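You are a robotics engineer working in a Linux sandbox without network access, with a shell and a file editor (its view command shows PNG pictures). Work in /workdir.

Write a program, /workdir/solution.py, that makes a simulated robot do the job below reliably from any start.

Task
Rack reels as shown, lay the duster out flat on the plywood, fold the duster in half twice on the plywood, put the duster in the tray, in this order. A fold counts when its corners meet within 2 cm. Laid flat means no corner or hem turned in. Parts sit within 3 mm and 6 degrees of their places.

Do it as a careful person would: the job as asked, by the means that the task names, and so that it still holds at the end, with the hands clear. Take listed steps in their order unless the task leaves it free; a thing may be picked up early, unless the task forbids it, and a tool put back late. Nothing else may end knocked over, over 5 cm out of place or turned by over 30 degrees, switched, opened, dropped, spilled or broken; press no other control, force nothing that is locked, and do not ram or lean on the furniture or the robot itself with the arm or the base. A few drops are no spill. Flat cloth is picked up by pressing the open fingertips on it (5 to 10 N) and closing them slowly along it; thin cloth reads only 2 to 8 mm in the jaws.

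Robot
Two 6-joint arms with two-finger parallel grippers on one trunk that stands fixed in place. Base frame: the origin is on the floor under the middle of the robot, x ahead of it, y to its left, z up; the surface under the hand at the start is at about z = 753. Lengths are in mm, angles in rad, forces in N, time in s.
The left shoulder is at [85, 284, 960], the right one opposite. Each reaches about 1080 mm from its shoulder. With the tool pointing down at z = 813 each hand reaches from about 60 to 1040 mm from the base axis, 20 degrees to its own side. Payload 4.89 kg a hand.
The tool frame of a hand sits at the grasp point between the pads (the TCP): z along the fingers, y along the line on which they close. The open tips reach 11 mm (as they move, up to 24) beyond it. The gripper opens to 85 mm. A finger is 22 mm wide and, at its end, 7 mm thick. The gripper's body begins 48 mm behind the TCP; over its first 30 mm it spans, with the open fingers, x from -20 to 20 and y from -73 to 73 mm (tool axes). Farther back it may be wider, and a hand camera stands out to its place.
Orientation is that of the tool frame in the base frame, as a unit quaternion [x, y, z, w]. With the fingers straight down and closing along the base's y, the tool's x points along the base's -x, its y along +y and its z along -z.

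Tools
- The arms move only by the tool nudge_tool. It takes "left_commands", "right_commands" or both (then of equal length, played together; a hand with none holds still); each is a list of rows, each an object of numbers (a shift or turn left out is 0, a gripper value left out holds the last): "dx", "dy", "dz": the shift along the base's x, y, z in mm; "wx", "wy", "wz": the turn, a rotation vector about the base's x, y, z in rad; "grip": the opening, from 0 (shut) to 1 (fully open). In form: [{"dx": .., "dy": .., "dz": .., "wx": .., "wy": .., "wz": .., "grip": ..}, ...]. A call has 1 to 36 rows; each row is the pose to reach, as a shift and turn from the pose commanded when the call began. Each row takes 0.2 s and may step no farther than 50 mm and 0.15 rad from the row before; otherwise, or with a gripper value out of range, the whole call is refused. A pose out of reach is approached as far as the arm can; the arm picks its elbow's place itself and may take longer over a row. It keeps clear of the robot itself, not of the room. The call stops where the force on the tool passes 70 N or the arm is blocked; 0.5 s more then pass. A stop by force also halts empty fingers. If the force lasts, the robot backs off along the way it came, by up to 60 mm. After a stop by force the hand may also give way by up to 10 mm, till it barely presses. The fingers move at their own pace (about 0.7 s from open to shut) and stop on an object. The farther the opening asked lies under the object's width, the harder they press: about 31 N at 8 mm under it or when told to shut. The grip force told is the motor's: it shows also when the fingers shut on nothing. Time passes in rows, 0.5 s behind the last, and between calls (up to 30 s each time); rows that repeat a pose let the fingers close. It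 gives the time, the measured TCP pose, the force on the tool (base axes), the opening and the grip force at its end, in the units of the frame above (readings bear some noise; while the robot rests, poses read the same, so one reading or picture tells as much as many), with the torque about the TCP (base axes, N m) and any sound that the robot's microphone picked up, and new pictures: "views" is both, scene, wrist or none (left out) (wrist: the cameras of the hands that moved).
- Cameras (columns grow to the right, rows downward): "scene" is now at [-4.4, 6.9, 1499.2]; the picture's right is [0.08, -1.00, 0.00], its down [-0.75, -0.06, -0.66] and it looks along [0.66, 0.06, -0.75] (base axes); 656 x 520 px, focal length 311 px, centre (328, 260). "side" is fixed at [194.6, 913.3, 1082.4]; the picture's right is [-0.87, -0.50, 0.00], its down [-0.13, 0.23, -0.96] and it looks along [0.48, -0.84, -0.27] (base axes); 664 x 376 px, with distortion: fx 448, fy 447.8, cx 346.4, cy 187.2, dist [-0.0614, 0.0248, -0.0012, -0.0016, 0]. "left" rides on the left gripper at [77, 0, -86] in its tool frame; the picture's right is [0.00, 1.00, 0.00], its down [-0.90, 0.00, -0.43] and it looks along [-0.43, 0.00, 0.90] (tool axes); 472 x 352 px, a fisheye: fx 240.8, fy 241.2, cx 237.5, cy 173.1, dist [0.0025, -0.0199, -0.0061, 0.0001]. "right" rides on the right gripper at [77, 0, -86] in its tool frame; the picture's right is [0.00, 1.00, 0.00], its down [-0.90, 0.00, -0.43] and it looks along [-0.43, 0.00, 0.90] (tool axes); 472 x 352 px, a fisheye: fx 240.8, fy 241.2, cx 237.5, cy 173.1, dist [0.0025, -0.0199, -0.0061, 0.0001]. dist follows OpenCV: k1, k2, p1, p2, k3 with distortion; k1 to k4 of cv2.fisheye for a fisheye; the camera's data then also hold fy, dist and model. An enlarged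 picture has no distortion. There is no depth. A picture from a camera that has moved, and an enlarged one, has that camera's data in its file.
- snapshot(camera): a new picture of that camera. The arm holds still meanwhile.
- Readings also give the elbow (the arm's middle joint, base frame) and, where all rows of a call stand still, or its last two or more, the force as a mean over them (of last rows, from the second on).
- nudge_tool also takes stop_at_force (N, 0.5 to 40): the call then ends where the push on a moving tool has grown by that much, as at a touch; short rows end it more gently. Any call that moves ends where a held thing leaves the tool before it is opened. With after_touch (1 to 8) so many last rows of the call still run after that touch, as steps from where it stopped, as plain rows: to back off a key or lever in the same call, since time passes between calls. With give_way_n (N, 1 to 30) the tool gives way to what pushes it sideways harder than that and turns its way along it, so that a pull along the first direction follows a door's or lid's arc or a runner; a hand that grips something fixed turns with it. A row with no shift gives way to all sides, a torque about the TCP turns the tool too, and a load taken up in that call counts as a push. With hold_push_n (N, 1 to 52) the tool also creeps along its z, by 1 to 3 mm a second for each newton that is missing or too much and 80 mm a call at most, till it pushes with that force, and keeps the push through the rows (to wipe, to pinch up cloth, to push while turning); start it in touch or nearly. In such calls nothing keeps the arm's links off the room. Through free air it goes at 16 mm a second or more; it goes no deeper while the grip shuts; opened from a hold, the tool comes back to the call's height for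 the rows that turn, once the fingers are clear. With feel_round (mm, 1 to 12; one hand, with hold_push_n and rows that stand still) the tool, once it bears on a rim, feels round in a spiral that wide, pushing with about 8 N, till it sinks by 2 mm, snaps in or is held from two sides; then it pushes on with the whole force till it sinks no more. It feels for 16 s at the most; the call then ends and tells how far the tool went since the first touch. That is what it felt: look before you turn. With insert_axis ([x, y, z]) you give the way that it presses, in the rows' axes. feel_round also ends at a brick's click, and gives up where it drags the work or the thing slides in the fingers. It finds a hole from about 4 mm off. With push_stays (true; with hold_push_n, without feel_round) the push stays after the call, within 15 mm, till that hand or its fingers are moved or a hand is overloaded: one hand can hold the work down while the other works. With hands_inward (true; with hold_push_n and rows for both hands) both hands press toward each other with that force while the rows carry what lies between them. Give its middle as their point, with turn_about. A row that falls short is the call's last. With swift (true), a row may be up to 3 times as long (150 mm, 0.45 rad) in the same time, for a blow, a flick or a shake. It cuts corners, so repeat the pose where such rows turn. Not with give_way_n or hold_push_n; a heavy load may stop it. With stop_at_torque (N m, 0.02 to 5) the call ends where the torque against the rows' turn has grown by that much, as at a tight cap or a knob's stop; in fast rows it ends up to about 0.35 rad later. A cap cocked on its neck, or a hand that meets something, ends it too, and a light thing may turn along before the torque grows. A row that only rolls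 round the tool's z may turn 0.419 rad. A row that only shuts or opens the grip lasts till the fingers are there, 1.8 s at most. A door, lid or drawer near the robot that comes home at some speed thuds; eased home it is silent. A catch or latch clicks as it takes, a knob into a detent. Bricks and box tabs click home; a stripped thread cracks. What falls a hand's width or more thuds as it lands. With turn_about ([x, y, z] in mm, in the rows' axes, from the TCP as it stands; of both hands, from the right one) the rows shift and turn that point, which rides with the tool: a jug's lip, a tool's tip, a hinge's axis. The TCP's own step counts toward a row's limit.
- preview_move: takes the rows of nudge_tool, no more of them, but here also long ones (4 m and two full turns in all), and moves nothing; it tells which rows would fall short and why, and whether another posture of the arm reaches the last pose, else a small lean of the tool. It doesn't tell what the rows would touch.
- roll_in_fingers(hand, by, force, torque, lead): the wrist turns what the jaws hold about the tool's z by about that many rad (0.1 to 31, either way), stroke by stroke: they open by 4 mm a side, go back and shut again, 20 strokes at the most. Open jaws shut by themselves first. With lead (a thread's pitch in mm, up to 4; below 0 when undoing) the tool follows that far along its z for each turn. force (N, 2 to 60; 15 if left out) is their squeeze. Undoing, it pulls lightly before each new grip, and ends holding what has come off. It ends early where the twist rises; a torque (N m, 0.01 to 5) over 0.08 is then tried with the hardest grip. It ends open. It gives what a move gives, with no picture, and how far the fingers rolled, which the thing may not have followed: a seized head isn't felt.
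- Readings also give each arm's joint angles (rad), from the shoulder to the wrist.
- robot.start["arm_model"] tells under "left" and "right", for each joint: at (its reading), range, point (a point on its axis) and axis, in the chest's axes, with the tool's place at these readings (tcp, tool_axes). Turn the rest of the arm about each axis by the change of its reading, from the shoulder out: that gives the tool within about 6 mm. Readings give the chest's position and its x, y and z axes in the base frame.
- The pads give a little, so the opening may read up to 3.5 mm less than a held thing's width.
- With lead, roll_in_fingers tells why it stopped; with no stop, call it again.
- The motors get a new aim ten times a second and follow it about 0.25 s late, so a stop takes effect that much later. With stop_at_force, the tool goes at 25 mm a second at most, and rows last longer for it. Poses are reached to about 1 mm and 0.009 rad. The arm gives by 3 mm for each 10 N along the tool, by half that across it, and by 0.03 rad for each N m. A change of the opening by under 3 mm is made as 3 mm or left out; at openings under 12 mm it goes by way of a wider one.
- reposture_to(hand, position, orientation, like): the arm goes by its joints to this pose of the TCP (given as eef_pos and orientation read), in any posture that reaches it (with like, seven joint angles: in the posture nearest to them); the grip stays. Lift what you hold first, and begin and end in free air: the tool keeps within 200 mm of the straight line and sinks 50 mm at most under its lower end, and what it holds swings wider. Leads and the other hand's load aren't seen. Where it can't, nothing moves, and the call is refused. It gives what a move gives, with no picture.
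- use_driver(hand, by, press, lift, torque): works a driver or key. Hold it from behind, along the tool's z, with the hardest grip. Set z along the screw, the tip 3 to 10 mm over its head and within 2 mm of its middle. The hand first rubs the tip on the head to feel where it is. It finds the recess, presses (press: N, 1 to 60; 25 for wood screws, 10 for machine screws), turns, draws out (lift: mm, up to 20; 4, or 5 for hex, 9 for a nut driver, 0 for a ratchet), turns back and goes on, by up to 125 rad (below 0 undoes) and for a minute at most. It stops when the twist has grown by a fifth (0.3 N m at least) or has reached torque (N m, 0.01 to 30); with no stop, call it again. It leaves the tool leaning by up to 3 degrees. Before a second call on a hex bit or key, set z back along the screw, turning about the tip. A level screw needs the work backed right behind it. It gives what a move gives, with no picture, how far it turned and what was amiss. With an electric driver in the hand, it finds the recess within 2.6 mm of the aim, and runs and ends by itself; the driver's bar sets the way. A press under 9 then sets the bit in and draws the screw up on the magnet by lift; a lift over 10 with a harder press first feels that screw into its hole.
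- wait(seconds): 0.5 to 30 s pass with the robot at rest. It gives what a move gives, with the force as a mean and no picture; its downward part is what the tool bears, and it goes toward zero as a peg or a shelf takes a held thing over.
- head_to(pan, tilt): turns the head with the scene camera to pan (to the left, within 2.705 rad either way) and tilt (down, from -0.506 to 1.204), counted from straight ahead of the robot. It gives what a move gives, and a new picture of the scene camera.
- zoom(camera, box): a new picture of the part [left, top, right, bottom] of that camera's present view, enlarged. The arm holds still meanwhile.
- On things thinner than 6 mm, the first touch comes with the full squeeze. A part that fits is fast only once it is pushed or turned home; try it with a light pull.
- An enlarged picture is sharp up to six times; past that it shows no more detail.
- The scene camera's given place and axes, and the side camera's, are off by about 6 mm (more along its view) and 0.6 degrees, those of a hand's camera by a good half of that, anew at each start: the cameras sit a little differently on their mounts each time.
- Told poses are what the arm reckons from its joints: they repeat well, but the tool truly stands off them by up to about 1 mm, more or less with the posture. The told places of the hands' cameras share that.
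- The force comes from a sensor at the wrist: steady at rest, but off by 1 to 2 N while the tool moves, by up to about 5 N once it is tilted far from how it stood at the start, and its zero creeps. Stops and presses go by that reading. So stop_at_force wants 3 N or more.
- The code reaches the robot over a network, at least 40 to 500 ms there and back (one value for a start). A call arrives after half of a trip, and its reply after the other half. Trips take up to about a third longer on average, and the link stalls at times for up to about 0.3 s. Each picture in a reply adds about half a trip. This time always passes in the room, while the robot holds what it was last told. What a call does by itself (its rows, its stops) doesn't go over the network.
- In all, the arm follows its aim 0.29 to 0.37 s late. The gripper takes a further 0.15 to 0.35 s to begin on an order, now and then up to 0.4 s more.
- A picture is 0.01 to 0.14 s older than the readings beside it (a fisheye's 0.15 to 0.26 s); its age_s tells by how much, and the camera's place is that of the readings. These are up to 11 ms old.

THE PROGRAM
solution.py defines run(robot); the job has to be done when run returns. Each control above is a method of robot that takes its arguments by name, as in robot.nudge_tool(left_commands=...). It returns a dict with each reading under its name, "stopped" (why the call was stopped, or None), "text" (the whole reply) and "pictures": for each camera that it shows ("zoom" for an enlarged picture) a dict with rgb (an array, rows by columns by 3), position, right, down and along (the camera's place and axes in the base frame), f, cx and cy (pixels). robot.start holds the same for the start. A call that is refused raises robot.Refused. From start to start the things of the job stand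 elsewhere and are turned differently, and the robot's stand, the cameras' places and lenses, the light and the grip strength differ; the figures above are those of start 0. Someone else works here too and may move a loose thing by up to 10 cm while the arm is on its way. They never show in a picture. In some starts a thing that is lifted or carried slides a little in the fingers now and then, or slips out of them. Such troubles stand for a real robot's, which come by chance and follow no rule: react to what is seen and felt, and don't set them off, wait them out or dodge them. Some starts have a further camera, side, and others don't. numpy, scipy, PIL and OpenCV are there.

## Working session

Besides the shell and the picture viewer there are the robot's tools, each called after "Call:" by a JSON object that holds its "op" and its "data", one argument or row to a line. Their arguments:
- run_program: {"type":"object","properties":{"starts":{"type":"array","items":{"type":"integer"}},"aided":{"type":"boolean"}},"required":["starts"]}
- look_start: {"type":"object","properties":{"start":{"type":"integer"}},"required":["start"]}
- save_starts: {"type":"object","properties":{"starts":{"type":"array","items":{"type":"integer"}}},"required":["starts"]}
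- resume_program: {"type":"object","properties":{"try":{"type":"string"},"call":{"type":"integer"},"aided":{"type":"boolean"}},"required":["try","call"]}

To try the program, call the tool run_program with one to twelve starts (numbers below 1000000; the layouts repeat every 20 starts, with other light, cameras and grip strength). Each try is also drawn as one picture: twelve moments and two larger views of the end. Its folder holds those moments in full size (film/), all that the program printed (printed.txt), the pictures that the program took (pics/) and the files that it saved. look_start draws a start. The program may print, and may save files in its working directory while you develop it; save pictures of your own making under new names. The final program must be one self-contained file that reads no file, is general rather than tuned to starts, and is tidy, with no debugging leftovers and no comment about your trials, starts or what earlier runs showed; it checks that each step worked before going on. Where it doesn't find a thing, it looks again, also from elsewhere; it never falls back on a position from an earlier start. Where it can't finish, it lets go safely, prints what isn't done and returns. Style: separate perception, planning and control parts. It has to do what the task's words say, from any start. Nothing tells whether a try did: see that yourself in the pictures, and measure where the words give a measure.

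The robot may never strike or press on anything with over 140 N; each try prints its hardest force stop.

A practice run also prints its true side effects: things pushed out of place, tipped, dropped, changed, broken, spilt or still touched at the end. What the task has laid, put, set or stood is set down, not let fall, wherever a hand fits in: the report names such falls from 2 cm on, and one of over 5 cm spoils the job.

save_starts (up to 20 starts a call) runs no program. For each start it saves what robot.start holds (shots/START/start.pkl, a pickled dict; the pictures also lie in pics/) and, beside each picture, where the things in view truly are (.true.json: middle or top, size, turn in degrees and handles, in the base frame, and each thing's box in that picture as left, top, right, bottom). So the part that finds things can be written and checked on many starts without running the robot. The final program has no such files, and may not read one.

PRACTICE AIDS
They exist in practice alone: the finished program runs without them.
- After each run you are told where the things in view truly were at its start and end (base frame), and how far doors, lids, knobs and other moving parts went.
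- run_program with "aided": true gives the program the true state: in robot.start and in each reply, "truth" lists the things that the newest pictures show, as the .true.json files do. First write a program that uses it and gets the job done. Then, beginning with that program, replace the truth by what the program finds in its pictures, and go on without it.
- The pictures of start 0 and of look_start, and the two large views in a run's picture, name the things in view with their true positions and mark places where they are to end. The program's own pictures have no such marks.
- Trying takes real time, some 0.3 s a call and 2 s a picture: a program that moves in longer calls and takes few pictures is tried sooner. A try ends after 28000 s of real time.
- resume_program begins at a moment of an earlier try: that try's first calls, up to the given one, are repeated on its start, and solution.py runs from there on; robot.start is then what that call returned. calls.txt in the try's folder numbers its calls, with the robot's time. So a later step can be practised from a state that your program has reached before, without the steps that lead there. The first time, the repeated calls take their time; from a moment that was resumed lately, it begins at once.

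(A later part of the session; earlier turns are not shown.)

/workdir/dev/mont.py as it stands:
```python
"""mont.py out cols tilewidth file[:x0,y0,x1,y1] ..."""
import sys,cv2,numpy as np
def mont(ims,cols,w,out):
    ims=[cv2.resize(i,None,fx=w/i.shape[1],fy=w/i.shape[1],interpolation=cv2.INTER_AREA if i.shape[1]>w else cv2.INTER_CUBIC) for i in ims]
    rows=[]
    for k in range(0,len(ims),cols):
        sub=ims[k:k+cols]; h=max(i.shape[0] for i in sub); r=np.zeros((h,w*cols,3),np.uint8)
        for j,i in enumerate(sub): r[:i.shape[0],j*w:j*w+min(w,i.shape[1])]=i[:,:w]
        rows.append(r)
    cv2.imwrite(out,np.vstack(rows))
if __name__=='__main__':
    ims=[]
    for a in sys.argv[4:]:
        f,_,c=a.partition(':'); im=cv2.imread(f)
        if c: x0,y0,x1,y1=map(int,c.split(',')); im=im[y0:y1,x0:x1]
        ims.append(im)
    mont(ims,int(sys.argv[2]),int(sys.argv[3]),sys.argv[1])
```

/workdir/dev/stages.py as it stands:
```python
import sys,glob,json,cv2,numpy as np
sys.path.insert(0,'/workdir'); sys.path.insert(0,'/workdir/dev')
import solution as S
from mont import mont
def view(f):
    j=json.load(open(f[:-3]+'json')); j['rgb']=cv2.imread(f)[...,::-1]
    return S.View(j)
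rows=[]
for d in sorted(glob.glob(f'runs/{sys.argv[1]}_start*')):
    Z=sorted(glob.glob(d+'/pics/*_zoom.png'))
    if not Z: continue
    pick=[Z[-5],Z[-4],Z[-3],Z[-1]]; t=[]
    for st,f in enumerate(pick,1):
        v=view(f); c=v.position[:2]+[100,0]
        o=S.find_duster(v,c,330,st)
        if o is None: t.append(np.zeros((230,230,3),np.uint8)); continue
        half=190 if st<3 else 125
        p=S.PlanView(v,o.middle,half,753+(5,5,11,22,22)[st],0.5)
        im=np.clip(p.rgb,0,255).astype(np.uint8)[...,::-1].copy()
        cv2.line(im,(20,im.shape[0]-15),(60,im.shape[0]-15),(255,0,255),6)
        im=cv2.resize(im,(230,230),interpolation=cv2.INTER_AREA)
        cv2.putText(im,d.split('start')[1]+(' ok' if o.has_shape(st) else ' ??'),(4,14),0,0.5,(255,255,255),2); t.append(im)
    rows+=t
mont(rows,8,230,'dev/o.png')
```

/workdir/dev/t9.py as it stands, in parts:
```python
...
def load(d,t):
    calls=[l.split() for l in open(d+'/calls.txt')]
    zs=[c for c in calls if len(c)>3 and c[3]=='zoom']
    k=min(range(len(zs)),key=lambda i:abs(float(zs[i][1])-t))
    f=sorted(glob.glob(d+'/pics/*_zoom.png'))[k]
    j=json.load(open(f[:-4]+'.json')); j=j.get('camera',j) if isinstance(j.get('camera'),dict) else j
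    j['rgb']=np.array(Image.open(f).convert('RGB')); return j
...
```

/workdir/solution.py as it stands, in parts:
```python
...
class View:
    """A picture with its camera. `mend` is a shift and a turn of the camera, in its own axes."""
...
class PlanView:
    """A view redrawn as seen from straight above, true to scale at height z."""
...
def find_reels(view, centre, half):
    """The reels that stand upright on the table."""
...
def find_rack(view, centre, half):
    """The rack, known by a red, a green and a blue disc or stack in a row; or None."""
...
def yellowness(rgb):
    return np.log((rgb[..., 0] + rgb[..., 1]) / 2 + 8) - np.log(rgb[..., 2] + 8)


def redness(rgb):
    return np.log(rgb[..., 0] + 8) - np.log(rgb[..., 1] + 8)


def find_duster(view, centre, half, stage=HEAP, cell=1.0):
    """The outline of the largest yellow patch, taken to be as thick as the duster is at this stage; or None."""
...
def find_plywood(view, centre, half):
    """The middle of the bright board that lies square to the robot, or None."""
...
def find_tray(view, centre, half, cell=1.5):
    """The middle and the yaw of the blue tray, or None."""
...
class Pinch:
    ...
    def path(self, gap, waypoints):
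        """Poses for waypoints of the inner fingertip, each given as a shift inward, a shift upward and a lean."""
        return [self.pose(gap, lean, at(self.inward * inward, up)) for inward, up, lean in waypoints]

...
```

Call:
{"op": "run_program", "data": {
  "starts": [220,221,222,223,224,225,226,227,228,229],
  "aided": false
}}

```text
start 220: the program ran to its end; ended at 328 s after 170 calls; force stops 0; side effects: none; picture: runs/049_start220/film.png
truly, at the start (base frame, mm): reel rack middle [814.0, 391.0, 795.0], turned 85.0 degrees; large red reel middle [680.0, 369.0, 762.0], turned -77.0 degrees; large green reel middle [678.0, 286.0, 762.0], turned -169.0 degrees; large blue reel middle [671.0, 478.0, 762.0], turned -104.0 degrees; medium red reel middle [599.0, 299.0, 762.0], turned -101.0 degrees; medium green reel middle [498.0, 451.0, 762.0], turned -20.0 degrees; medium blue reel middle [556.0, 372.0, 762.0], turned 31.0 degrees; small red reel middle [507.0, 515.0, 762.0], turned 79.0 degrees; small green reel middle [595.0, 459.0, 762.0], turned 118.0 degrees; small blue reel middle [480.0, 328.0, 762.0], turned -114.0 degrees; duster middle [712.0, 76.0, 771.0], its own corners [[668.0, 107.0, 756.0], [689.0, 0.0, 756.0], [818.0, -20.0, 758.0], [689.0, 205.0, 757.0]], 36% lying open; plywood top [655.0, 40.0, 753.0], turned -90.0 degrees; tray top [578.0, -302.0, 754.0], turned -90.0 degrees; tray middle [578.0, -302.0, 765.0], turned -90.0 degrees
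truly, at the end (base frame, mm): reel rack middle [814.0, 391.0, 795.0], turned 85.0 degrees; large red reel middle [808.0, 315.0, 771.0], turned -95.0 degrees; large green reel middle [814.0, 392.0, 771.0], turned 175.0 degrees; large blue reel middle [820.0, 468.0, 771.0], turned -95.0 degrees; medium red reel middle [808.0, 316.0, 795.0], turned -96.0 degrees; medium green reel middle [814.0, 392.0, 795.0], turned -95.0 degrees; medium blue reel middle [820.0, 468.0, 795.0], turned -5.0 degrees; small red reel middle [808.0, 315.0, 819.0], turned 85.0 degrees; small green reel middle [815.0, 391.0, 819.0], turned 85.0 degrees; small blue reel middle [820.0, 467.0, 819.0], turned -95.0 degrees; duster middle [573.0, -301.0, 765.0], its own corners [[497.0, -368.0, 776.0], [494.0, -372.0, 757.0], [497.0, -381.0, 763.0], [499.0, -382.0, 771.0]], 26% lying open; plywood top [655.0, 40.0, 753.0], turned -90.0 degrees; tray top [578.0, -302.0, 754.0], turned -90.0 degrees; tray middle [578.0, -302.0, 765.0], turned -90.0 degrees; plug middle [716.0, -445.0, 768.0], turned 67.0 degrees; relay middle [736.0, -564.0, 767.0], turned 0.0 degrees
The reels are racked, and the duster lies folded in the tray.

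start 221: the program ran to its end; ended at 388 s after 173 calls; force stops 0; side effects: none; picture: runs/049_start221/film.png
truly, at the start (base frame, mm): reel rack middle [817.0, 403.0, 795.0], turned -89.0 degrees; large red reel middle [711.0, 413.0, 762.0], turned -96.0 degrees; large green reel middle [688.0, 304.0, 762.0], turned -95.0 degrees; large blue reel middle [711.0, 508.0, 762.0], turned 17.0 degrees; medium red reel middle [590.0, 290.0, 762.0], turned 56.0 degrees; medium green reel middle [637.0, 400.0, 762.0], turned -84.0 degrees; medium blue reel middle [518.0, 312.0, 762.0], turned -92.0 degrees; small red reel middle [567.0, 420.0, 762.0], turned -157.0 degrees; small green reel middle [568.0, 528.0, 762.0], turned 112.0 degrees; small blue reel middle [462.0, 388.0, 762.0], turned -178.0 degrees; duster middle [661.0, -16.0, 770.0], its own corners [[626.0, 27.0, 756.0], [612.0, -80.0, 756.0], [713.0, -141.0, 757.0], [686.0, 120.0, 757.0]], 37% lying open; plywood top [655.0, 40.0, 753.0], turned -90.0 degrees; tray top [566.0, -339.0, 754.0], turned -87.0 degrees
truly, at the end (base frame, mm): reel rack middle [817.0, 403.0, 795.0], turned -89.0 degrees; large red reel middle [816.0, 480.0, 771.0], turned -89.0 degrees; large green reel middle [816.0, 403.0, 771.0], turned -89.0 degrees; large blue reel middle [818.0, 328.0, 771.0], turned 1.0 degrees; medium red reel middle [816.0, 480.0, 795.0], turned 91.0 degrees; medium green reel middle [817.0, 403.0, 795.0], turned -89.0 degrees; medium blue reel middle [818.0, 328.0, 795.0], turned -89.0 degrees; small red reel middle [816.0, 479.0, 819.0], turned -179.0 degrees; small green reel middle [817.0, 403.0, 819.0], turned 91.0 degrees; small blue reel middle [817.0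, 327.0, 819.0], turned -179.0 degrees; duster middle [561.0, -340.0, 766.0], its own corners [[491.0, -420.0, 778.0], [490.0, -418.0, 759.0], [499.0, -427.0, 763.0], [493.0, -429.0, 773.0]], 26% lying open; plywood top [655.0, 40.0, 753.0], turned -90.0 degrees; tray top [566.0, -339.0, 754.0], turned -87.0 degrees; tray middle [566.0, -339.0, 765.0], turned -87.0 degrees; plug middle [716.0, -445.0, 768.0], turned 67.0 degrees; relay middle [736.0, -564.0, 767.0], turned 0.0 degrees
The reels are racked, and the duster lies folded in the tray.

start 222: the program ran to its end; ended at 336 s after 170 calls; force stops 0; side effects: none; picture: runs/049_start222/film.png
truly, at the start (base frame, mm): reel rack middle [839.0, 442.0, 795.0], turned -86.0 degrees; large red reel middle [729.0, 441.0, 762.0], turned -90.0 degrees; large green reel middle [710.0, 355.0, 762.0], turned -88.0 degrees; large blue reel middle [729.0, 540.0, 762.0], turned -77.0 degrees; medium red reel middle [555.0, 321.0, 764.0], turned 141.0 degrees; medium green reel middle [610.0, 566.0, 762.0], turned -7.0 degrees; medium blue reel middle [619.0, 463.0, 762.0], turned -75.0 degrees; small red reel middle [537.0, 562.0, 762.0], turned -83.0 degrees; small green reel middle [538.0, 485.0, 762.0], turned 32.0 degrees; small blue reel middle [530.0, 390.0, 762.0], turned -67.0 degrees; duster middle [719.0, 55.0, 771.0], its own corners [[683.0, 93.0, 756.0], [662.0, -6.0, 756.0], [779.0, -77.0, 757.0], [744.0, 188.0, 757.0]], 37% lying open; plywood top [705.0, 90.0, 753.0], turned -90.0 degrees; tray top [628.0, -252.0, 754.0], turned -90.0 degrees
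truly, at the end (base frame, mm): reel rack middle [839.0, 442.0, 795.0], turned -86.0 degrees; large red reel middle [835.0, 519.0, 771.0], turned -86.0 degrees; large green reel middle [840.0, 443.0, 771.0], turned -86.0 degrees; large blue reel middle [844.0, 367.0, 771.0], turned -86.0 degrees; medium red reel middle [835.0, 519.0, 795.0], turned -176.0 degrees; medium green reel middle [840.0, 443.0, 795.0], turned 4.0 degrees; medium blue reel middle [844.0, 367.0, 795.0], turned -86.0 degrees; small red reel middle [835.0, 519.0, 819.0], turned -86.0 degrees; small green reel middle [840.0, 443.0, 819.0], turned 94.0 degrees; small blue reel middle [845.0, 367.0, 819.0], turned -86.0 degrees; duster middle [618.0, -253.0, 766.0], its own corners [[545.0, -326.0, 775.0], [546.0, -326.0, 757.0], [550.0, -337.0, 762.0], [547.0, -337.0, 768.0]], 27% lying open; plywood top [705.0, 90.0, 753.0], turned -90.0 degrees; tray top [628.0, -252.0, 754.0], turned -90.0 degrees; tray middle [628.0, -252.0, 765.0], turned -90.0 degrees
The reels are racked, and the duster lies folded in the tray.

start 223: the program ran to its end; ended at 385 s after 181 calls; force stops 0; side effects: none; picture: runs/049_start223/film.png
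truly, at the start (base frame, mm): reel rack middle [793.0, 405.0, 795.0], turned -85.0 degrees; large red reel middle [680.0, 416.0, 762.0], turned -90.0 degrees; large green reel middle [680.0, 336.0, 762.0], turned -110.0 degrees; large blue reel middle [694.0, 507.0, 762.0], turned -13.0 degrees; medium red reel middle [494.0, 350.0, 762.0], turned -160.0 degrees; medium green reel middle [560.0, 564.0, 762.0], turned 139.0 degrees; medium blue reel middle [588.0, 357.0, 762.0], turned 129.0 degrees; small red reel middle [476.0, 526.0, 762.0], turned -122.0 degrees; small green reel middle [506.0, 456.0, 762.0], turned -148.0 degrees; small blue reel middle [569.0, 488.0, 762.0], turned -174.0 degrees; duster middle [689.0, 13.0, 770.0], its own corners [[655.0, 57.0, 756.0], [635.0, -48.0, 756.0], [732.0, -119.0, 757.0], [728.0, 149.0, 757.0]], 37% lying open; plywood top [655.0, 40.0, 753.0], turned -90.0 degrees; tray top [569.0, -343.0, 754.0], turned -88.0 degrees
truly, at the end (base frame, mm): reel rack middle [793.0, 405.0, 795.0], turned -85.0 degrees; large red reel middle [787.0, 482.0, 771.0], turned -85.0 degrees; large green reel middle [794.0, 406.0, 771.0], turned -85.0 degrees; large blue reel middle [800.0, 330.0, 771.0], turned 6.0 degrees; medium red reel middle [787.0, 482.0, 795.0], turned -174.0 degrees; medium green reel middle [794.0, 406.0, 795.0], turned -174.0 degrees; medium blue reel middle [801.0, 330.0, 795.0], turned 96.0 degrees; small red reel middle [786.0, 481.0, 819.0], turned -85.0 degrees; small green reel middle [794.0, 406.0, 819.0], turned -175.0 degrees; small blue reel middle [801.0, 330.0, 819.0], turned -174.0 degrees; duster middle [565.0, -348.0, 765.0], its own corners [[491.0, -419.0, 777.0], [491.0, -424.0,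 758.0], [496.0, -432.0, 763.0], [492.0, -432.0, 774.0]], 27% lying open; plywood top [655.0, 40.0, 753.0], turned -90.0 degrees; tray top [569.0, -343.0, 754.0], turned -88.0 degrees; tray middle [569.0, -343.0, 765.0], turned -88.0 degrees; plug middle [716.0, -445.0, 768.0], turned 67.0 degrees; relay middle [736.0, -564.0, 767.0], turned 0.0 degrees
Setback: the jaws did not close on the small red reel.
The reels are racked, and the duster lies folded in the tray.

start 224: the program ran to its end; ended at 373 s after 183 calls; force stops 0; side effects: none; picture: runs/049_start224/film.png
truly, at the start (base frame, mm): reel rack middle [755.0, 445.0, 795.0], turned -90.0 degrees; large red reel middle [606.0, 436.0, 762.0], turned 66.0 degrees; large green reel middle [855.0, 474.0, 762.0], turned -68.0 degrees; large blue reel middle [650.0, 568.0, 762.0], turned -104.0 degrees; medium red reel middle [604.0, 357.0, 762.0], turned -105.0 degrees; medium green reel middle [569.0, 532.0, 762.0], turned -92.0 degrees; medium blue reel middle [501.0, 456.0, 762.0], turned -111.0 degrees; small red reel middle [576.0, 594.0, 762.0], turned -161.0 degrees; small green reel middle [491.0, 350.0, 762.0], turned -130.0 degrees; small blue reel middle [513.0, 576.0, 762.0], turned 89.0 degrees; duster middle [703.0, 48.0, 771.0], its own corners [[658.0, 71.0, 756.0], [674.0, -30.0, 756.0], [806.0, -53.0, 756.0], [679.0, 180.0, 757.0]], 37% lying open; plywood top [655.0, 90.0, 753.0], turned -90.0 degrees; tray top [566.0, -268.0, 754.0], turned -90.0 degrees; tray middle [566.0, -268.0, 765.0], turned -90.0 degrees
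truly, at the end (base frame, mm): reel rack middle [755.0, 445.0, 795.0], turned -90.0 degrees; large red reel middle [755.0, 521.0, 771.0], turned 0.0 degrees; large green reel middle [755.0, 445.0, 771.0], turned -90.0 degrees; large blue reel middle [754.0, 369.0, 771.0], turned -90.0 degrees; medium red reel middle [755.0, 521.0, 795.0], turned -90.0 degrees; medium green reel middle [756.0, 446.0, 795.0], turned 0.0 degrees; medium blue reel middle [755.0, 369.0, 795.0], turned -88.0 degrees; small red reel middle [755.0, 521.0, 819.0], turned 179.0 degrees; small green reel middle [755.0, 446.0, 819.0], turned -91.0 degrees; small blue reel middle [755.0, 370.0, 819.0], turned 89.0 degrees; duster middle [562.0, -271.0, 766.0], its own corners [[488.0, -344.0, 777.0], [487.0, -343.0, 758.0], [496.0, -354.0, 762.0], [490.0, -356.0, 773.0]], 26% lying open; plywood top [655.0, 90.0, 753.0], turned -90.0 degrees; tray top [566.0, -268.0, 754.0], turned -90.0 degrees; tray middle [566.0, -268.0, 765.0], turned -90.0 degrees; plug middle [716.0, -395.0, 768.0], turned 67.0 degrees; relay middle [736.0, -514.0, 767.0], turned 0.0 degrees
Setback: a move was cut short: stopped in row 5 (left hand): the held thing left the tool; the commanded pose is now the measured one.
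The reels are racked, and the duster lies folded in the tray.

start 225: the program ran to its end; ended at 490 s after 206 calls; force stops 0; side effects: none; picture: runs/049_start225/film.png
truly, at the start (base frame, mm): reel rack middle [753.0, 402.0, 795.0], turned -94.0 degrees; large red reel middle [641.0, 426.0, 762.0], turned -72.0 degrees; large green reel middle [620.0, 327.0, 762.0], turned -79.0 degrees; large blue reel middle [634.0, 522.0, 762.0], turned 55.0 degrees; medium red reel middle [510.0, 314.0, 762.0], turned -3.0 degrees; medium green reel middle [451.0, 465.0, 762.0], turned -84.0 degrees; medium blue reel middle [433.0, 535.0, 762.0], turned 21.0 degrees; small red reel middle [530.0, 420.0, 762.0], turned -31.0 degrees; small green reel middle [530.0, 482.0, 762.0], turned 163.0 degrees; small blue reel middle [440.0, 363.0, 762.0], turned -61.0 degrees; duster middle [650.0, 16.0, 770.0], its own corners [[617.0, 61.0, 756.0], [594.0, -44.0, 756.0], [702.0, -116.0, 757.0], [686.0, 147.0, 758.0]], 38% lying open; plywood top [605.0, 40.0, 753.0], turned -90.0 degrees; tray top [522.0, -309.0, 754.0], turned -87.0 degrees; tray middle [522.0, -309.0, 765.0], turned -87.0 degrees; shard middle [758.0, -326.0, 757.0], turned 147.0 degrees; shard middle [733.0, -366.0, 754.0], turned 168.0 degrees
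truly, at the end (base frame, mm): reel rack middle [753.0, 402.0, 795.0], turned -94.0 degrees; large red reel middle [758.0, 479.0, 771.0], turned -95.0 degrees; large green reel middle [753.0, 402.0, 771.0], turned -95.0 degrees; large blue reel middle [747.0, 326.0, 771.0], turned 86.0 degrees; medium red reel middle [758.0, 479.0, 795.0], turned -4.0 degrees; medium green reel middle [754.0, 402.0, 795.0], turned -95.0 degrees; medium blue reel middle [747.0, 326.0, 795.0], turned 86.0 degrees; small red reel middle [758.0, 479.0, 819.0], turned -5.0 degrees; small green reel middle [753.0, 402.0, 819.0], turned 175.0 degrees; small blue reel middle [748.0, 326.0, 819.0], turned -95.0 degrees; duster middle [514.0, -308.0, 766.0], its own corners [[444.0, -385.0, 775.0], [442.0, -383.0, 758.0], [448.0, -395.0, 763.0], [446.0, -396.0, 772.0]], 26% lying open; plywood top [605.0, 40.0, 753.0], turned -90.0 degrees; tray top [522.0, -309.0, 754.0], turned -87.0 degrees; tray middle [522.0, -309.0, 765.0], turned -87.0 degrees; plug middle [666.0, -445.0, 768.0], turned 67.0 degrees; wire coil middle [728.0, -448.0, 800.0], turned -83.0 degrees
Setback: a move was cut short: stopped in row 6 (left hand): the held thing left the tool; the commanded pose is now the measured one.
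Setback: a reel slipped out of the jaws over its peg.
Setback: a move was cut short: stopped in row 10 (left hand): the held thing left the tool; the commanded pose is now the measured one.
The reels are racked, and the duster lies folded in the tray.

start 226: the program ran to its end; ended at 399 s after 188 calls; force stops 0; side effects: none; picture: runs/049_start226/film.png
truly, at the start (base frame, mm): reel rack middle [810.0, 194.0, 797.0], turned -98.0 degrees; large red reel middle [445.0, 281.0, 762.0], turned -31.0 degrees; large green reel middle [642.0, 168.0, 762.0], turned -92.0 degrees; large blue reel middle [598.0, 355.0, 762.0], turned 10.0 degrees; medium red reel middle [545.0, 127.0, 762.0], turned -144.0 degrees; medium green reel middle [692.0, 265.0, 762.0], turned 172.0 degrees; medium blue reel middle [545.0, 236.0, 762.0], turned -143.0 degrees; small red reel middle [490.0, 390.0, 762.0], turned 52.0 degrees; small green reel middle [724.0, 378.0, 762.0], turned -28.0 degrees; small blue reel middle [460.0, 171.0, 762.0], turned -57.0 degrees; duster middle [751.0, -142.0, 771.0], its own corners [[703.0, -99.0, 756.0], [703.0, -211.0, 756.0], [808.0, -257.0, 758.0], [763.0, -2.0, 762.0]], 36% lying open; plywood top [655.0, -110.0, 753.0], turned -90.0 degrees; tray top [578.0, -452.0, 754.0], turned -90.0 degrees; tray middle [578.0, -452.0, 765.0], turned -90.0 degrees
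truly, at the end (base frame, mm): reel rack middle [811.0, 193.0, 797.0], turned -98.0 degrees; large red reel middle [822.0, 268.0, 771.0], turned -8.0 degrees; large green reel middle [811.0, 192.0, 773.0], turned -97.0 degrees; large blue reel middle [800.0, 117.0, 774.0], turned -8.0 degrees; medium red reel middle [822.0, 268.0, 795.0], turned 172.0 degrees; medium green reel middle [811.0, 193.0, 797.0], turned 172.0 degrees; medium blue reel middle [800.0, 119.0, 798.0], turned 171.0 degrees; small red reel middle [822.0, 269.0, 819.0], turned 82.0 degrees; small green reel middle [811.0, 193.0, 821.0], turned -8.0 degrees; small blue reel middle [800.0, 119.0, 822.0], turned -99.0 degrees; duster middle [572.0, -453.0, 766.0], its own corners [[497.0, -521.0, 776.0], [496.0, -528.0, 758.0], [499.0, -534.0, 764.0], [499.0, -534.0, 774.0]], 26% lying open; plywood top [655.0, -110.0, 753.0], turned -90.0 degrees; tray top [578.0, -452.0, 754.0], turned -90.0 degrees; tray middle [578.0, -452.0, 765.0], turned -90.0 degrees; plug middle [716.0, -595.0, 768.0], turned 67.0 degrees; wire coil middle [778.0, -598.0, 800.0], turned -83.0 degrees
Setback: the jaws did not close on the large blue reel.
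The reels are racked, and the duster lies folded in the tray.

start 227: the program ran to its end; ended at 406 s after 183 calls; force stops 0; side effects: none; picture: runs/049_start227/film.png
truly, at the start (base frame, mm): reel rack middle [743.0, 297.0, 795.0], turned 88.0 degrees; large red reel middle [625.0, 305.0, 762.0], turned -119.0 degrees; large green reel middle [584.0, 200.0, 762.0], turned -57.0 degrees; large blue reel middle [636.0, 417.0, 762.0], turned -7.0 degrees; medium red reel middle [472.0, 404.0, 762.0], turned -54.0 degrees; medium green reel middle [543.0, 439.0, 762.0], turned -96.0 degrees; medium blue reel middle [841.0, 285.0, 762.0], turned 47.0 degrees; small red reel middle [550.0, 315.0, 762.0], turned -114.0 degrees; small green reel middle [485.0, 244.0, 762.0], turned 23.0 degrees; small blue reel middle [494.0, 167.0, 763.0], turned -39.0 degrees; duster middle [711.0, -9.0, 771.0], its own corners [[673.0, 35.0, 756.0], [668.0, -77.0, 759.0], [769.0, -127.0, 757.0], [720.0, 129.0, 757.0]], 36% lying open; plywood top [655.0, -60.0, 753.0], turned -90.0 degrees; tray top [563.0, -404.0, 754.0], turned -88.0 degrees; tray middle [563.0, -404.0, 765.0], turned -88.0 degrees
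truly, at the end (base frame, mm): reel rack middle [743.0, 297.0, 795.0], turned 88.0 degrees; large red reel middle [740.0, 221.0, 771.0], turned -92.0 degrees; large green reel middle [744.0, 297.0, 771.0], turned -92.0 degrees; large blue reel middle [746.0, 374.0, 771.0], turned -2.0 degrees; medium red reel middle [740.0, 221.0, 795.0], turned -92.0 degrees; medium green reel middle [744.0, 297.0, 795.0], turned -93.0 degrees; medium blue reel middle [746.0, 373.0, 795.0], turned -3.0 degrees; small red reel middle [741.0, 221.0, 819.0], turned -93.0 degrees; small green reel middle [744.0, 297.0, 819.0], turned -3.0 degrees; small blue reel middle [746.0, 373.0, 819.0], turned -2.0 degrees; duster middle [551.0, -407.0, 766.0], its own corners [[479.0, -477.0, 777.0], [475.0, -482.0, 757.0], [477.0, -487.0, 764.0], [481.0, -491.0, 772.0]], 26% lying open; plywood top [655.0, -60.0, 753.0], turned -90.0 degrees; tray top [563.0, -404.0, 754.0], turned -88.0 degrees; tray middle [563.0, -404.0, 765.0], turned -88.0 degrees; plug middle [716.0, -545.0, 768.0], turned 67.0 degrees; wire coil middle [778.0, -548.0, 800.0], turned -83.0 degrees
Setback: the jaws did not close on the medium blue reel.
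The reels are racked, and the duster lies folded in the tray.

start 228: the program ran to its end; ended at 379 s after 178 calls; force stops 0; side effects: none; picture: runs/049_start228/film.png
truly, at the start (base frame, mm): reel rack middle [699.0, 345.0, 795.0], turned 69.0 degrees; large red reel middle [485.0, 346.0, 762.0], turned 70.0 degrees; large green reel middle [544.0, 249.0, 762.0], turned -93.0 degrees; large blue reel middle [568.0, 444.0, 762.0], turned -81.0 degrees; medium red reel middle [472.0, 254.0, 762.0], turned -87.0 degrees; medium green reel middle [472.0, 451.0, 762.0], turned -14.0 degrees; medium blue reel middle [360.0, 450.0, 762.0], turned -10.0 degrees; small red reel middle [375.0, 268.0, 762.0], turned -126.0 degrees; small green reel middle [412.0, 345.0, 762.0], turned -106.0 degrees; small blue reel middle [353.0, 378.0, 762.0], turned -166.0 degrees; duster middle [558.0, -7.0, 771.0], its own corners [[507.0, 24.0, 756.0], [526.0, -88.0, 761.0], [656.0, -113.0, 757.0], [571.0, 138.0, 757.0]], 38% lying open; plywood top [555.0, -10.0, 753.0], turned -90.0 degrees; tray top [471.0, -384.0, 754.0], turned -89.0 degrees; leaflet middle [902.0, 241.0, 883.0], turned -91.0 degrees
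truly, at the end (base frame, mm): reel rack middle [699.0, 345.0, 795.0], turned 69.0 degrees; large red reel middle [671.0, 274.0, 771.0], turned 69.0 degrees; large green reel middle [699.0, 345.0, 771.0], turned -111.0 degrees; large blue reel middle [726.0, 416.0, 771.0], turned -112.0 degrees; medium red reel middle [672.0, 274.0, 795.0], turned -111.0 degrees; medium green reel middle [700.0, 345.0, 795.0], turned -21.0 degrees; medium blue reel middle [727.0, 416.0, 795.0], turned -21.0 degrees; small red reel middle [672.0, 274.0, 819.0], turned -111.0 degrees; small green reel middle [700.0, 345.0, 819.0], turned -111.0 degrees; small blue reel middle [727.0, 416.0, 819.0], turned 159.0 degrees; duster middle [472.0, -383.0, 765.0], its own corners [[401.0, -456.0, 779.0], [398.0, -458.0, 758.0], [403.0, -468.0, 764.0], [401.0, -468.0, 772.0]], 27% lying open; plywood top [555.0, -10.0, 753.0], turned -90.0 degrees; tray top [471.0, -384.0, 754.0], turned -89.0 degrees; tray middle [471.0, -384.0, 765.0], turned -89.0 degrees; plug middle [616.0, -495.0, 768.0], turned 67.0 degrees; wire coil middle [678.0, -498.0, 800.0], turned -83.0 degrees
The reels are racked, and the duster lies folded in the tray.

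start 229: the program ran to its end; ended at 385 s after 173 calls; force stops 0; side effects: none; picture: runs/049_start229/film.png
truly, at the start (base frame, mm): reel rack middle [771.0, 270.0, 795.0], turned 99.0 degrees; large red reel middle [666.0, 289.0, 762.0], turned -89.0 degrees; large green reel middle [630.0, 215.0, 762.0], turned -85.0 degrees; large blue reel middle [665.0, 391.0, 762.0], turned -104.0 degrees; medium red reel middle [551.0, 210.0, 762.0], turned -167.0 degrees; medium green reel middle [576.0, 380.0, 762.0], turned -90.0 degrees; medium blue reel middle [474.0, 438.0, 762.0], turned -160.0 degrees; small red reel middle [543.0, 441.0, 762.0], turned 73.0 degrees; small green reel middle [598.0, 285.0, 762.0], turned -49.0 degrees; small blue reel middle [485.0, 229.0, 762.0], turned -67.0 degrees; duster middle [637.0, -82.0, 771.0], its own corners [[573.0, -51.0, 756.0], [613.0, -161.0, 756.0], [718.0, -189.0, 756.0], [599.0, 39.0, 756.0]], 34% lying open; plywood top [655.0, -60.0, 753.0], turned -90.0 degrees; tray top [578.0, -402.0, 754.0], turned -90.0 degrees
truly, at the end (base frame, mm): reel rack middle [771.0, 270.0, 795.0], turned 99.0 degrees; large red reel middle [783.0, 195.0, 771.0], turned -82.0 degrees; large green reel middle [772.0, 271.0, 771.0], turned -81.0 degrees; large blue reel middle [759.0, 345.0, 771.0], turned -81.0 degrees; medium red reel middle [784.0, 195.0, 795.0], turned -171.0 degrees; medium green reel middle [772.0, 270.0, 795.0], turned -81.0 degrees; medium blue reel middle [760.0, 345.0, 795.0], turned -171.0 degrees; small red reel middle [784.0, 196.0, 819.0], turned 98.0 degrees; small green reel middle [772.0, 270.0, 819.0], turned -81.0 degrees; small blue reel middle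 [760.0, 345.0, 819.0], turned -81.0 degrees; duster middle [574.0, -397.0, 766.0], its own corners [[502.0, -470.0, 778.0], [506.0, -474.0, 758.0], [505.0, -482.0, 764.0], [505.0, -483.0, 775.0]], 26% lying open; plywood top [655.0, -60.0, 753.0], turned -90.0 degrees; tray top [578.0, -402.0, 754.0], turned -90.0 degrees; tray middle [578.0, -402.0, 765.0], turned -90.0 degrees; plug middle [716.0, -545.0, 768.0], turned 67.0 degrees; wire coil middle [778.0, -548.0, 800.0], turned -83.0 degrees
The reels are racked, and the duster lies folded in the tray.
```

```bash
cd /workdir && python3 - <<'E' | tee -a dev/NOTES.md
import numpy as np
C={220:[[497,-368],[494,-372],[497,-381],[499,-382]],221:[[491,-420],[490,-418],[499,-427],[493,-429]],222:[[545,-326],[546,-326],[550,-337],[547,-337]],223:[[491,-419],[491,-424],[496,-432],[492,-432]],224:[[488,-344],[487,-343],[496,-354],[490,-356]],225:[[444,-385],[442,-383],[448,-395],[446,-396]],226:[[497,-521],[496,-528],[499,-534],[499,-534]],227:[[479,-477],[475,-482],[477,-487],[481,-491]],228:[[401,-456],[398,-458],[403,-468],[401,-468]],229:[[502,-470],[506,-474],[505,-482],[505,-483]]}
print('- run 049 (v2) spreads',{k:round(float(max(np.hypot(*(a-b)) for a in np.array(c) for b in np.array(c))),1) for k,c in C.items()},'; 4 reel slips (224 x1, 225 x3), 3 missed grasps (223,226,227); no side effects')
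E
python3 dev/stages.py 049
```

```text
- run 049 (v2) spreads {220: 14.1, 221: 12.7, 222: 12.1, 223: 13.9, 224: 14.2, 225: 13.6, 226: 13.2, 227: 14.1, 228: 12.2, 229: 13.3} ; 4 reel slips (224 x1, 225 x3), 3 missed grasps (223,226,227); no side effects
```

View /workdir/dev/o.png

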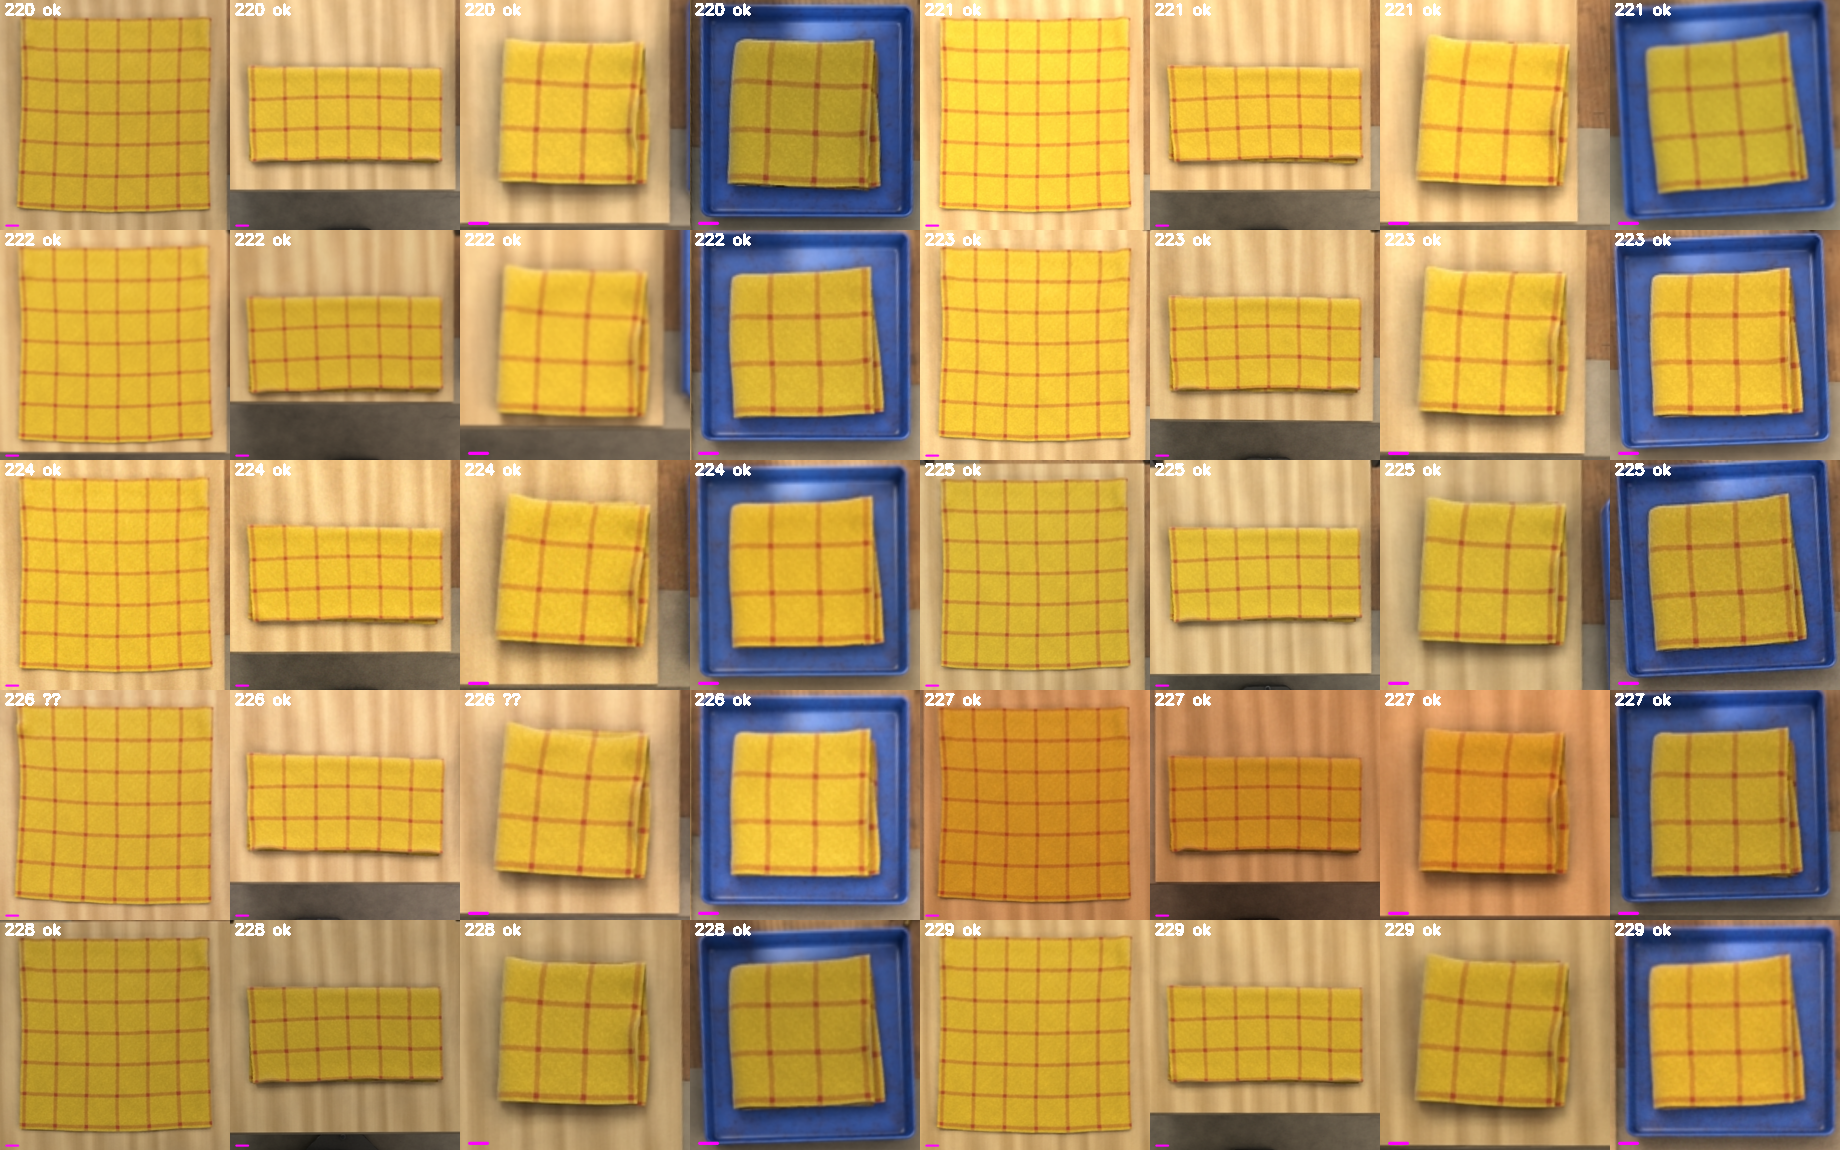

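```bash
cd /workdir && cat > dev/t12.py <<'E'
import sys,glob,json,cv2,numpy as np,re
sys.path.insert(0,'/workdir')
import solution as S
from scipy import ndimage
np.set_printoptions(precision=2,suppress=True,linewidth=200)
def view(f,gain=(1,1,1)):
    j=json.load(open(f[:-3]+'json')); j['rgb']=np.clip(cv2.imread(f)[...,::-1]*np.array(gain),0,255).astype(np.uint8)
    return S.View(j)
if __name__=='__main__':
  R=[]
  for d in sorted(glob.glob('runs/035_*')+glob.glob('runs/044_*')+glob.glob('runs/045_*')+glob.glob('runs/048_*')+glob.glob('runs/049_*')):
    Z=sorted(glob.glob(d+'/pics/*_zoom.png'))
    if not Z: continue
    v=view(Z[-3]); o=S.find_duster(v,v.position[:2]+[100,0],330,3)
    if o is None: print(d,'none'); continue
    away=ndimage.distance_transform_edt(~o.mask); g=(away>12)&(away<30)
    Y,Rd=S.yellowness(o.plan.rgb),S.redness(o.plan.rgb); m=ndimage.binary_erosion(o.mask,iterations=5)
    R.append([int(d.split('start')[1]),np.median(Y[m]),np.median(Rd[m]),np.median((Y-1.5*Rd)[m]),np.median(Y[g]),np.median(Rd[g]),np.median((Y-1.5*Rd)[g]),*np.median(o.plan.rgb[g],0)])
  R=np.array(R); print(len(R)); print('start | cloth Y R Y-1.5R | ply Y R Y-1.5R | rgb'); print(R[np.argsort(R[:,3])][:4]); print(R[np.argsort(-R[:,4])][:4]);print(R[np.argsort(R[:,2])][:3]); print(R.mean(0),R.std(0),R.min(0),R.max(0),sep='\n')
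E
python3 dev/t12.py
```

```text
52
start | cloth Y R Y-1.5R | ply Y R Y-1.5R | rgb
[[ 65.     1.14   0.2    0.84   0.36   0.18   0.09 216.09 178.31 135.  ]
 [227.     1.42   0.37   0.85   0.62   0.35   0.1  200.94 139.1   87.67]
 [ 32.     1.24   0.26   0.85   0.47   0.24   0.12 188.98 147.73 101.88]
 [ 62.     1.13   0.19   0.85   0.33   0.15   0.1  165.27 141.6  105.7 ]]
[[227.     1.42   0.37   0.85   0.62   0.35   0.1  200.94 139.1   87.67]
 [ 63.     1.31   0.25   0.92   0.5    0.22   0.17 210.88 166.21 110.19]
 [ 52.     1.28   0.24   0.92   0.49   0.21   0.17 197.65 157.99 105.43]
 [229.     1.28   0.22   0.96   0.48   0.19   0.19 186.81 151.96 100.55]]
[[110.     1.16   0.13   0.98   0.39   0.15   0.16 226.34 191.55 136.24]
 [ 69.     1.08   0.15   0.86   0.33   0.14   0.13 241.32 208.54 159.5 ]
 [ 46.     1.17   0.16   0.94   0.37   0.13   0.19 181.55 159.04 113.46]]
[ 93.85   1.22   0.21   0.91   0.43   0.18   0.15 199.85 164.34 114.9 ]
[69.91  0.05  0.04  0.03  0.05  0.04  0.02 18.88 15.66 12.94]
[ 21.     1.08   0.13   0.84   0.33   0.13   0.09 165.27 135.22  87.67]
[229.     1.42   0.37   1.01   0.62   0.35   0.19 253.03 208.54 159.5 ]
```

```bash
cd /workdir && cat > dev/t13.py <<'E'
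import sys,glob,json,numpy as np
sys.path.insert(0,'/workdir'); sys.path.insert(0,'/workdir/dev')
import solution as S
from t12 import view
from multiprocessing import Pool
G={'0':(0,0,0),'warm2':(.2,0,-.15),'cool1':(-.12,0,.1),'cool2':(-.2,0,.18),'green':(-.08,0.04,-.08),'magenta':(.06,-.06,.06),'dark':(-.7,-.7,-.7),'bright':(.25,.25,.25)}
def one(d):
    P=sorted(f for f in glob.glob(d+'/pics/*.png') if '/000_' not in f); Z=[f for f in P if 'zoom' in f]; scene=[f for f in P if 'scene' in f]
    out=d[-3:]
    base={}
    for k,g in G.items():
        g=np.exp(g); bad=[]
        v=view(Z[0],g); c=v.position[:2]+[105,0]
        n=len({(r.colour,r.size) for r in S.find_reels(v,c,400)}); rk=S.find_rack(v,c,400)
        v=view(Z[-8],g); c2=v.position[:2]+[105,0]; rk2=S.find_rack(v,c2,400)
        res=dict(reels=n,rack=rk and tuple(rk.levels),rack2=rk2 and tuple(rk2.levels))
        v=view(Z[-7],g); b=S.find_plywood(v,v.position[:2]+[105,0],420); res['ply']=b
        for st,f in zip((1,2,3,4),(Z[-5],Z[-4],Z[-3],Z[-1])):
            v=view(f,g); o=S.find_duster(v,v.position[:2]+[100,0],330,st); res['a%d'%st]=o and np.array([o.area**.5])
        for nm,f in (('tray',Z[-2]),('tray2',Z[-1])):
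            v=view(f,g); t=S.find_tray(v,v.position[:2]+[100,0],300); res[nm]=t and t[0]
        v=view(scene[-1],g); t=S.find_tray(v,b if b is not None else [650,0],700,3.0); res['trayS']=t and t[0]/4
        v=view(scene[0],g); o=S.find_duster(v,[650,0],650,cell=3.0); res['dusS']=o and o.middle/4
        if k=='0': base=res; continue
        for q in res:
            a,b=base[q],res[q]
            if isinstance(a,np.ndarray):
                if b is None or np.abs(a-b).max()>(1.5 if q[0]=='a' else 4): bad.append(f'{q}:{None if b is None else np.round(b-a,1)}')
            elif a is not None and a!=b: bad.append(f'{q}:{a}->{b}')
        if bad: out+=f'\n   {k} '+' '.join(bad)
    return out+'  base none: '+str([q for q in base if base[q] is None])
if __name__=='__main__':
    with Pool(2) as p:
        for o in p.imap(one,sorted(glob.glob('runs/049_*'))): print(o,flush=True)
E
time python3 dev/t13.py
```

```text
220
   warm2 reels:9->8 rack2:(3, 3, 3)->None  base none: []
221
   warm2 reels:9->7  base none: []
222
   warm2 reels:9->3 rack2:(3, 3, 3)->None
   magenta reels:9->8 rack2:(3, 3, 3)->None  base none: []
223
   warm2 reels:9->6 rack2:(3, 3, 3)->None  base none: []
224
   warm2 reels:9->5 rack:(0, 0, 0)->None rack2:(3, 3, 3)->None
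   green a4:[39.7] dusS:[ 59.3 -33.8]  base none: []
225  base none: []
226
   warm2 reels:9->7 rack:(0, 0, 0)->None rack2:(3, 3, 3)->None
   cool2 dusS:[8.  0.4]
   magenta reels:9->8 dusS:[8.  0.5]  base none: []
227
   warm2 reels:9->3 rack:(0, 0, 0)->None rack2:(3, 3, 3)->None
   green reels:9->8
   magenta reels:9->7 rack:(0, 0, 0)->None rack2:(3, 3, 3)->None
   dark reels:9->8
   bright rack:(0, 0, 0)->None  base none: []
228  base none: []
229
   warm2 reels:9->8 rack2:(3, 3, 3)->None  base none: []
real	5m50.283s
user	11m9.951s
sys	0m8.059s
```

```bash
cd /workdir; cat > dev/t14.py <<'E'
import sys,glob,json,numpy as np
sys.path.insert(0,'/workdir'); sys.path.insert(0,'/workdir/dev')
import solution as S
from t12 import view
from scipy import ndimage
np.set_printoptions(precision=3,suppress=True,linewidth=200)
R=[]
for d in sorted(glob.glob('runs/035_*')+glob.glob('runs/045_*')+glob.glob('runs/048_*')+glob.glob('runs/049_*')):
    Z=sorted(glob.glob(d+'/pics/*_zoom.png'))
    v=view(Z[0]); rgb=v.rgb.reshape(-1,3).astype(float)+1
    m=np.median(np.log(rgb/rgb[:,1:2]),0)
    p=S.PlanView(v,v.position[:2]+[105,0],150,750,3.0); q=p.rgb[p.seen]+1; m2=np.median(np.log(q/q[:,1:2]),0)
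    v=view(Z[-3]); o=S.find_duster(v,v.position[:2]+[100,0],330,3)
    away=ndimage.distance_transform_edt(~o.mask); g=(away>12)&(away<30); c=np.median(o.plan.rgb[g],0); c=np.log(c/c[1])
    R.append([int(d.split('start')[1]),m[0],m[2],m2[0],m2[2],c[0],c[2],c[0]-m[0],c[2]-m[2],c[0]-m2[0],c[2]-m2[2]])
R=np.array(R); print(R.mean(0),R.std(0),R.min(0),R.max(0),sep='\n'); print(R[np.argsort(-R[:,1])][:3]); print(np.exp(np.median(R,0)[1:5]))
E
python3 dev/t14.py
```

```text
[104.5     0.09   -0.156   0.105  -0.181   0.195  -0.359   0.105  -0.203   0.091  -0.178]
[73.848  0.04   0.037  0.038  0.036  0.037  0.039  0.008  0.013  0.01   0.016]
[21.     0.029 -0.257  0.052 -0.284  0.142 -0.462  0.088 -0.229  0.071 -0.229]
[229.      0.276  -0.078   0.286  -0.108   0.368  -0.268   0.119  -0.177   0.115  -0.149]
[[227.      0.276  -0.257   0.286  -0.284   0.368  -0.462   0.092  -0.204   0.082  -0.178]
 [ 38.      0.137  -0.191   0.145  -0.209   0.232  -0.379   0.094  -0.188   0.087  -0.17 ]
 [ 63.      0.131  -0.21    0.15   -0.238   0.238  -0.411   0.107  -0.201   0.088  -0.173]]
[1.096 0.857 1.108 0.837]
```

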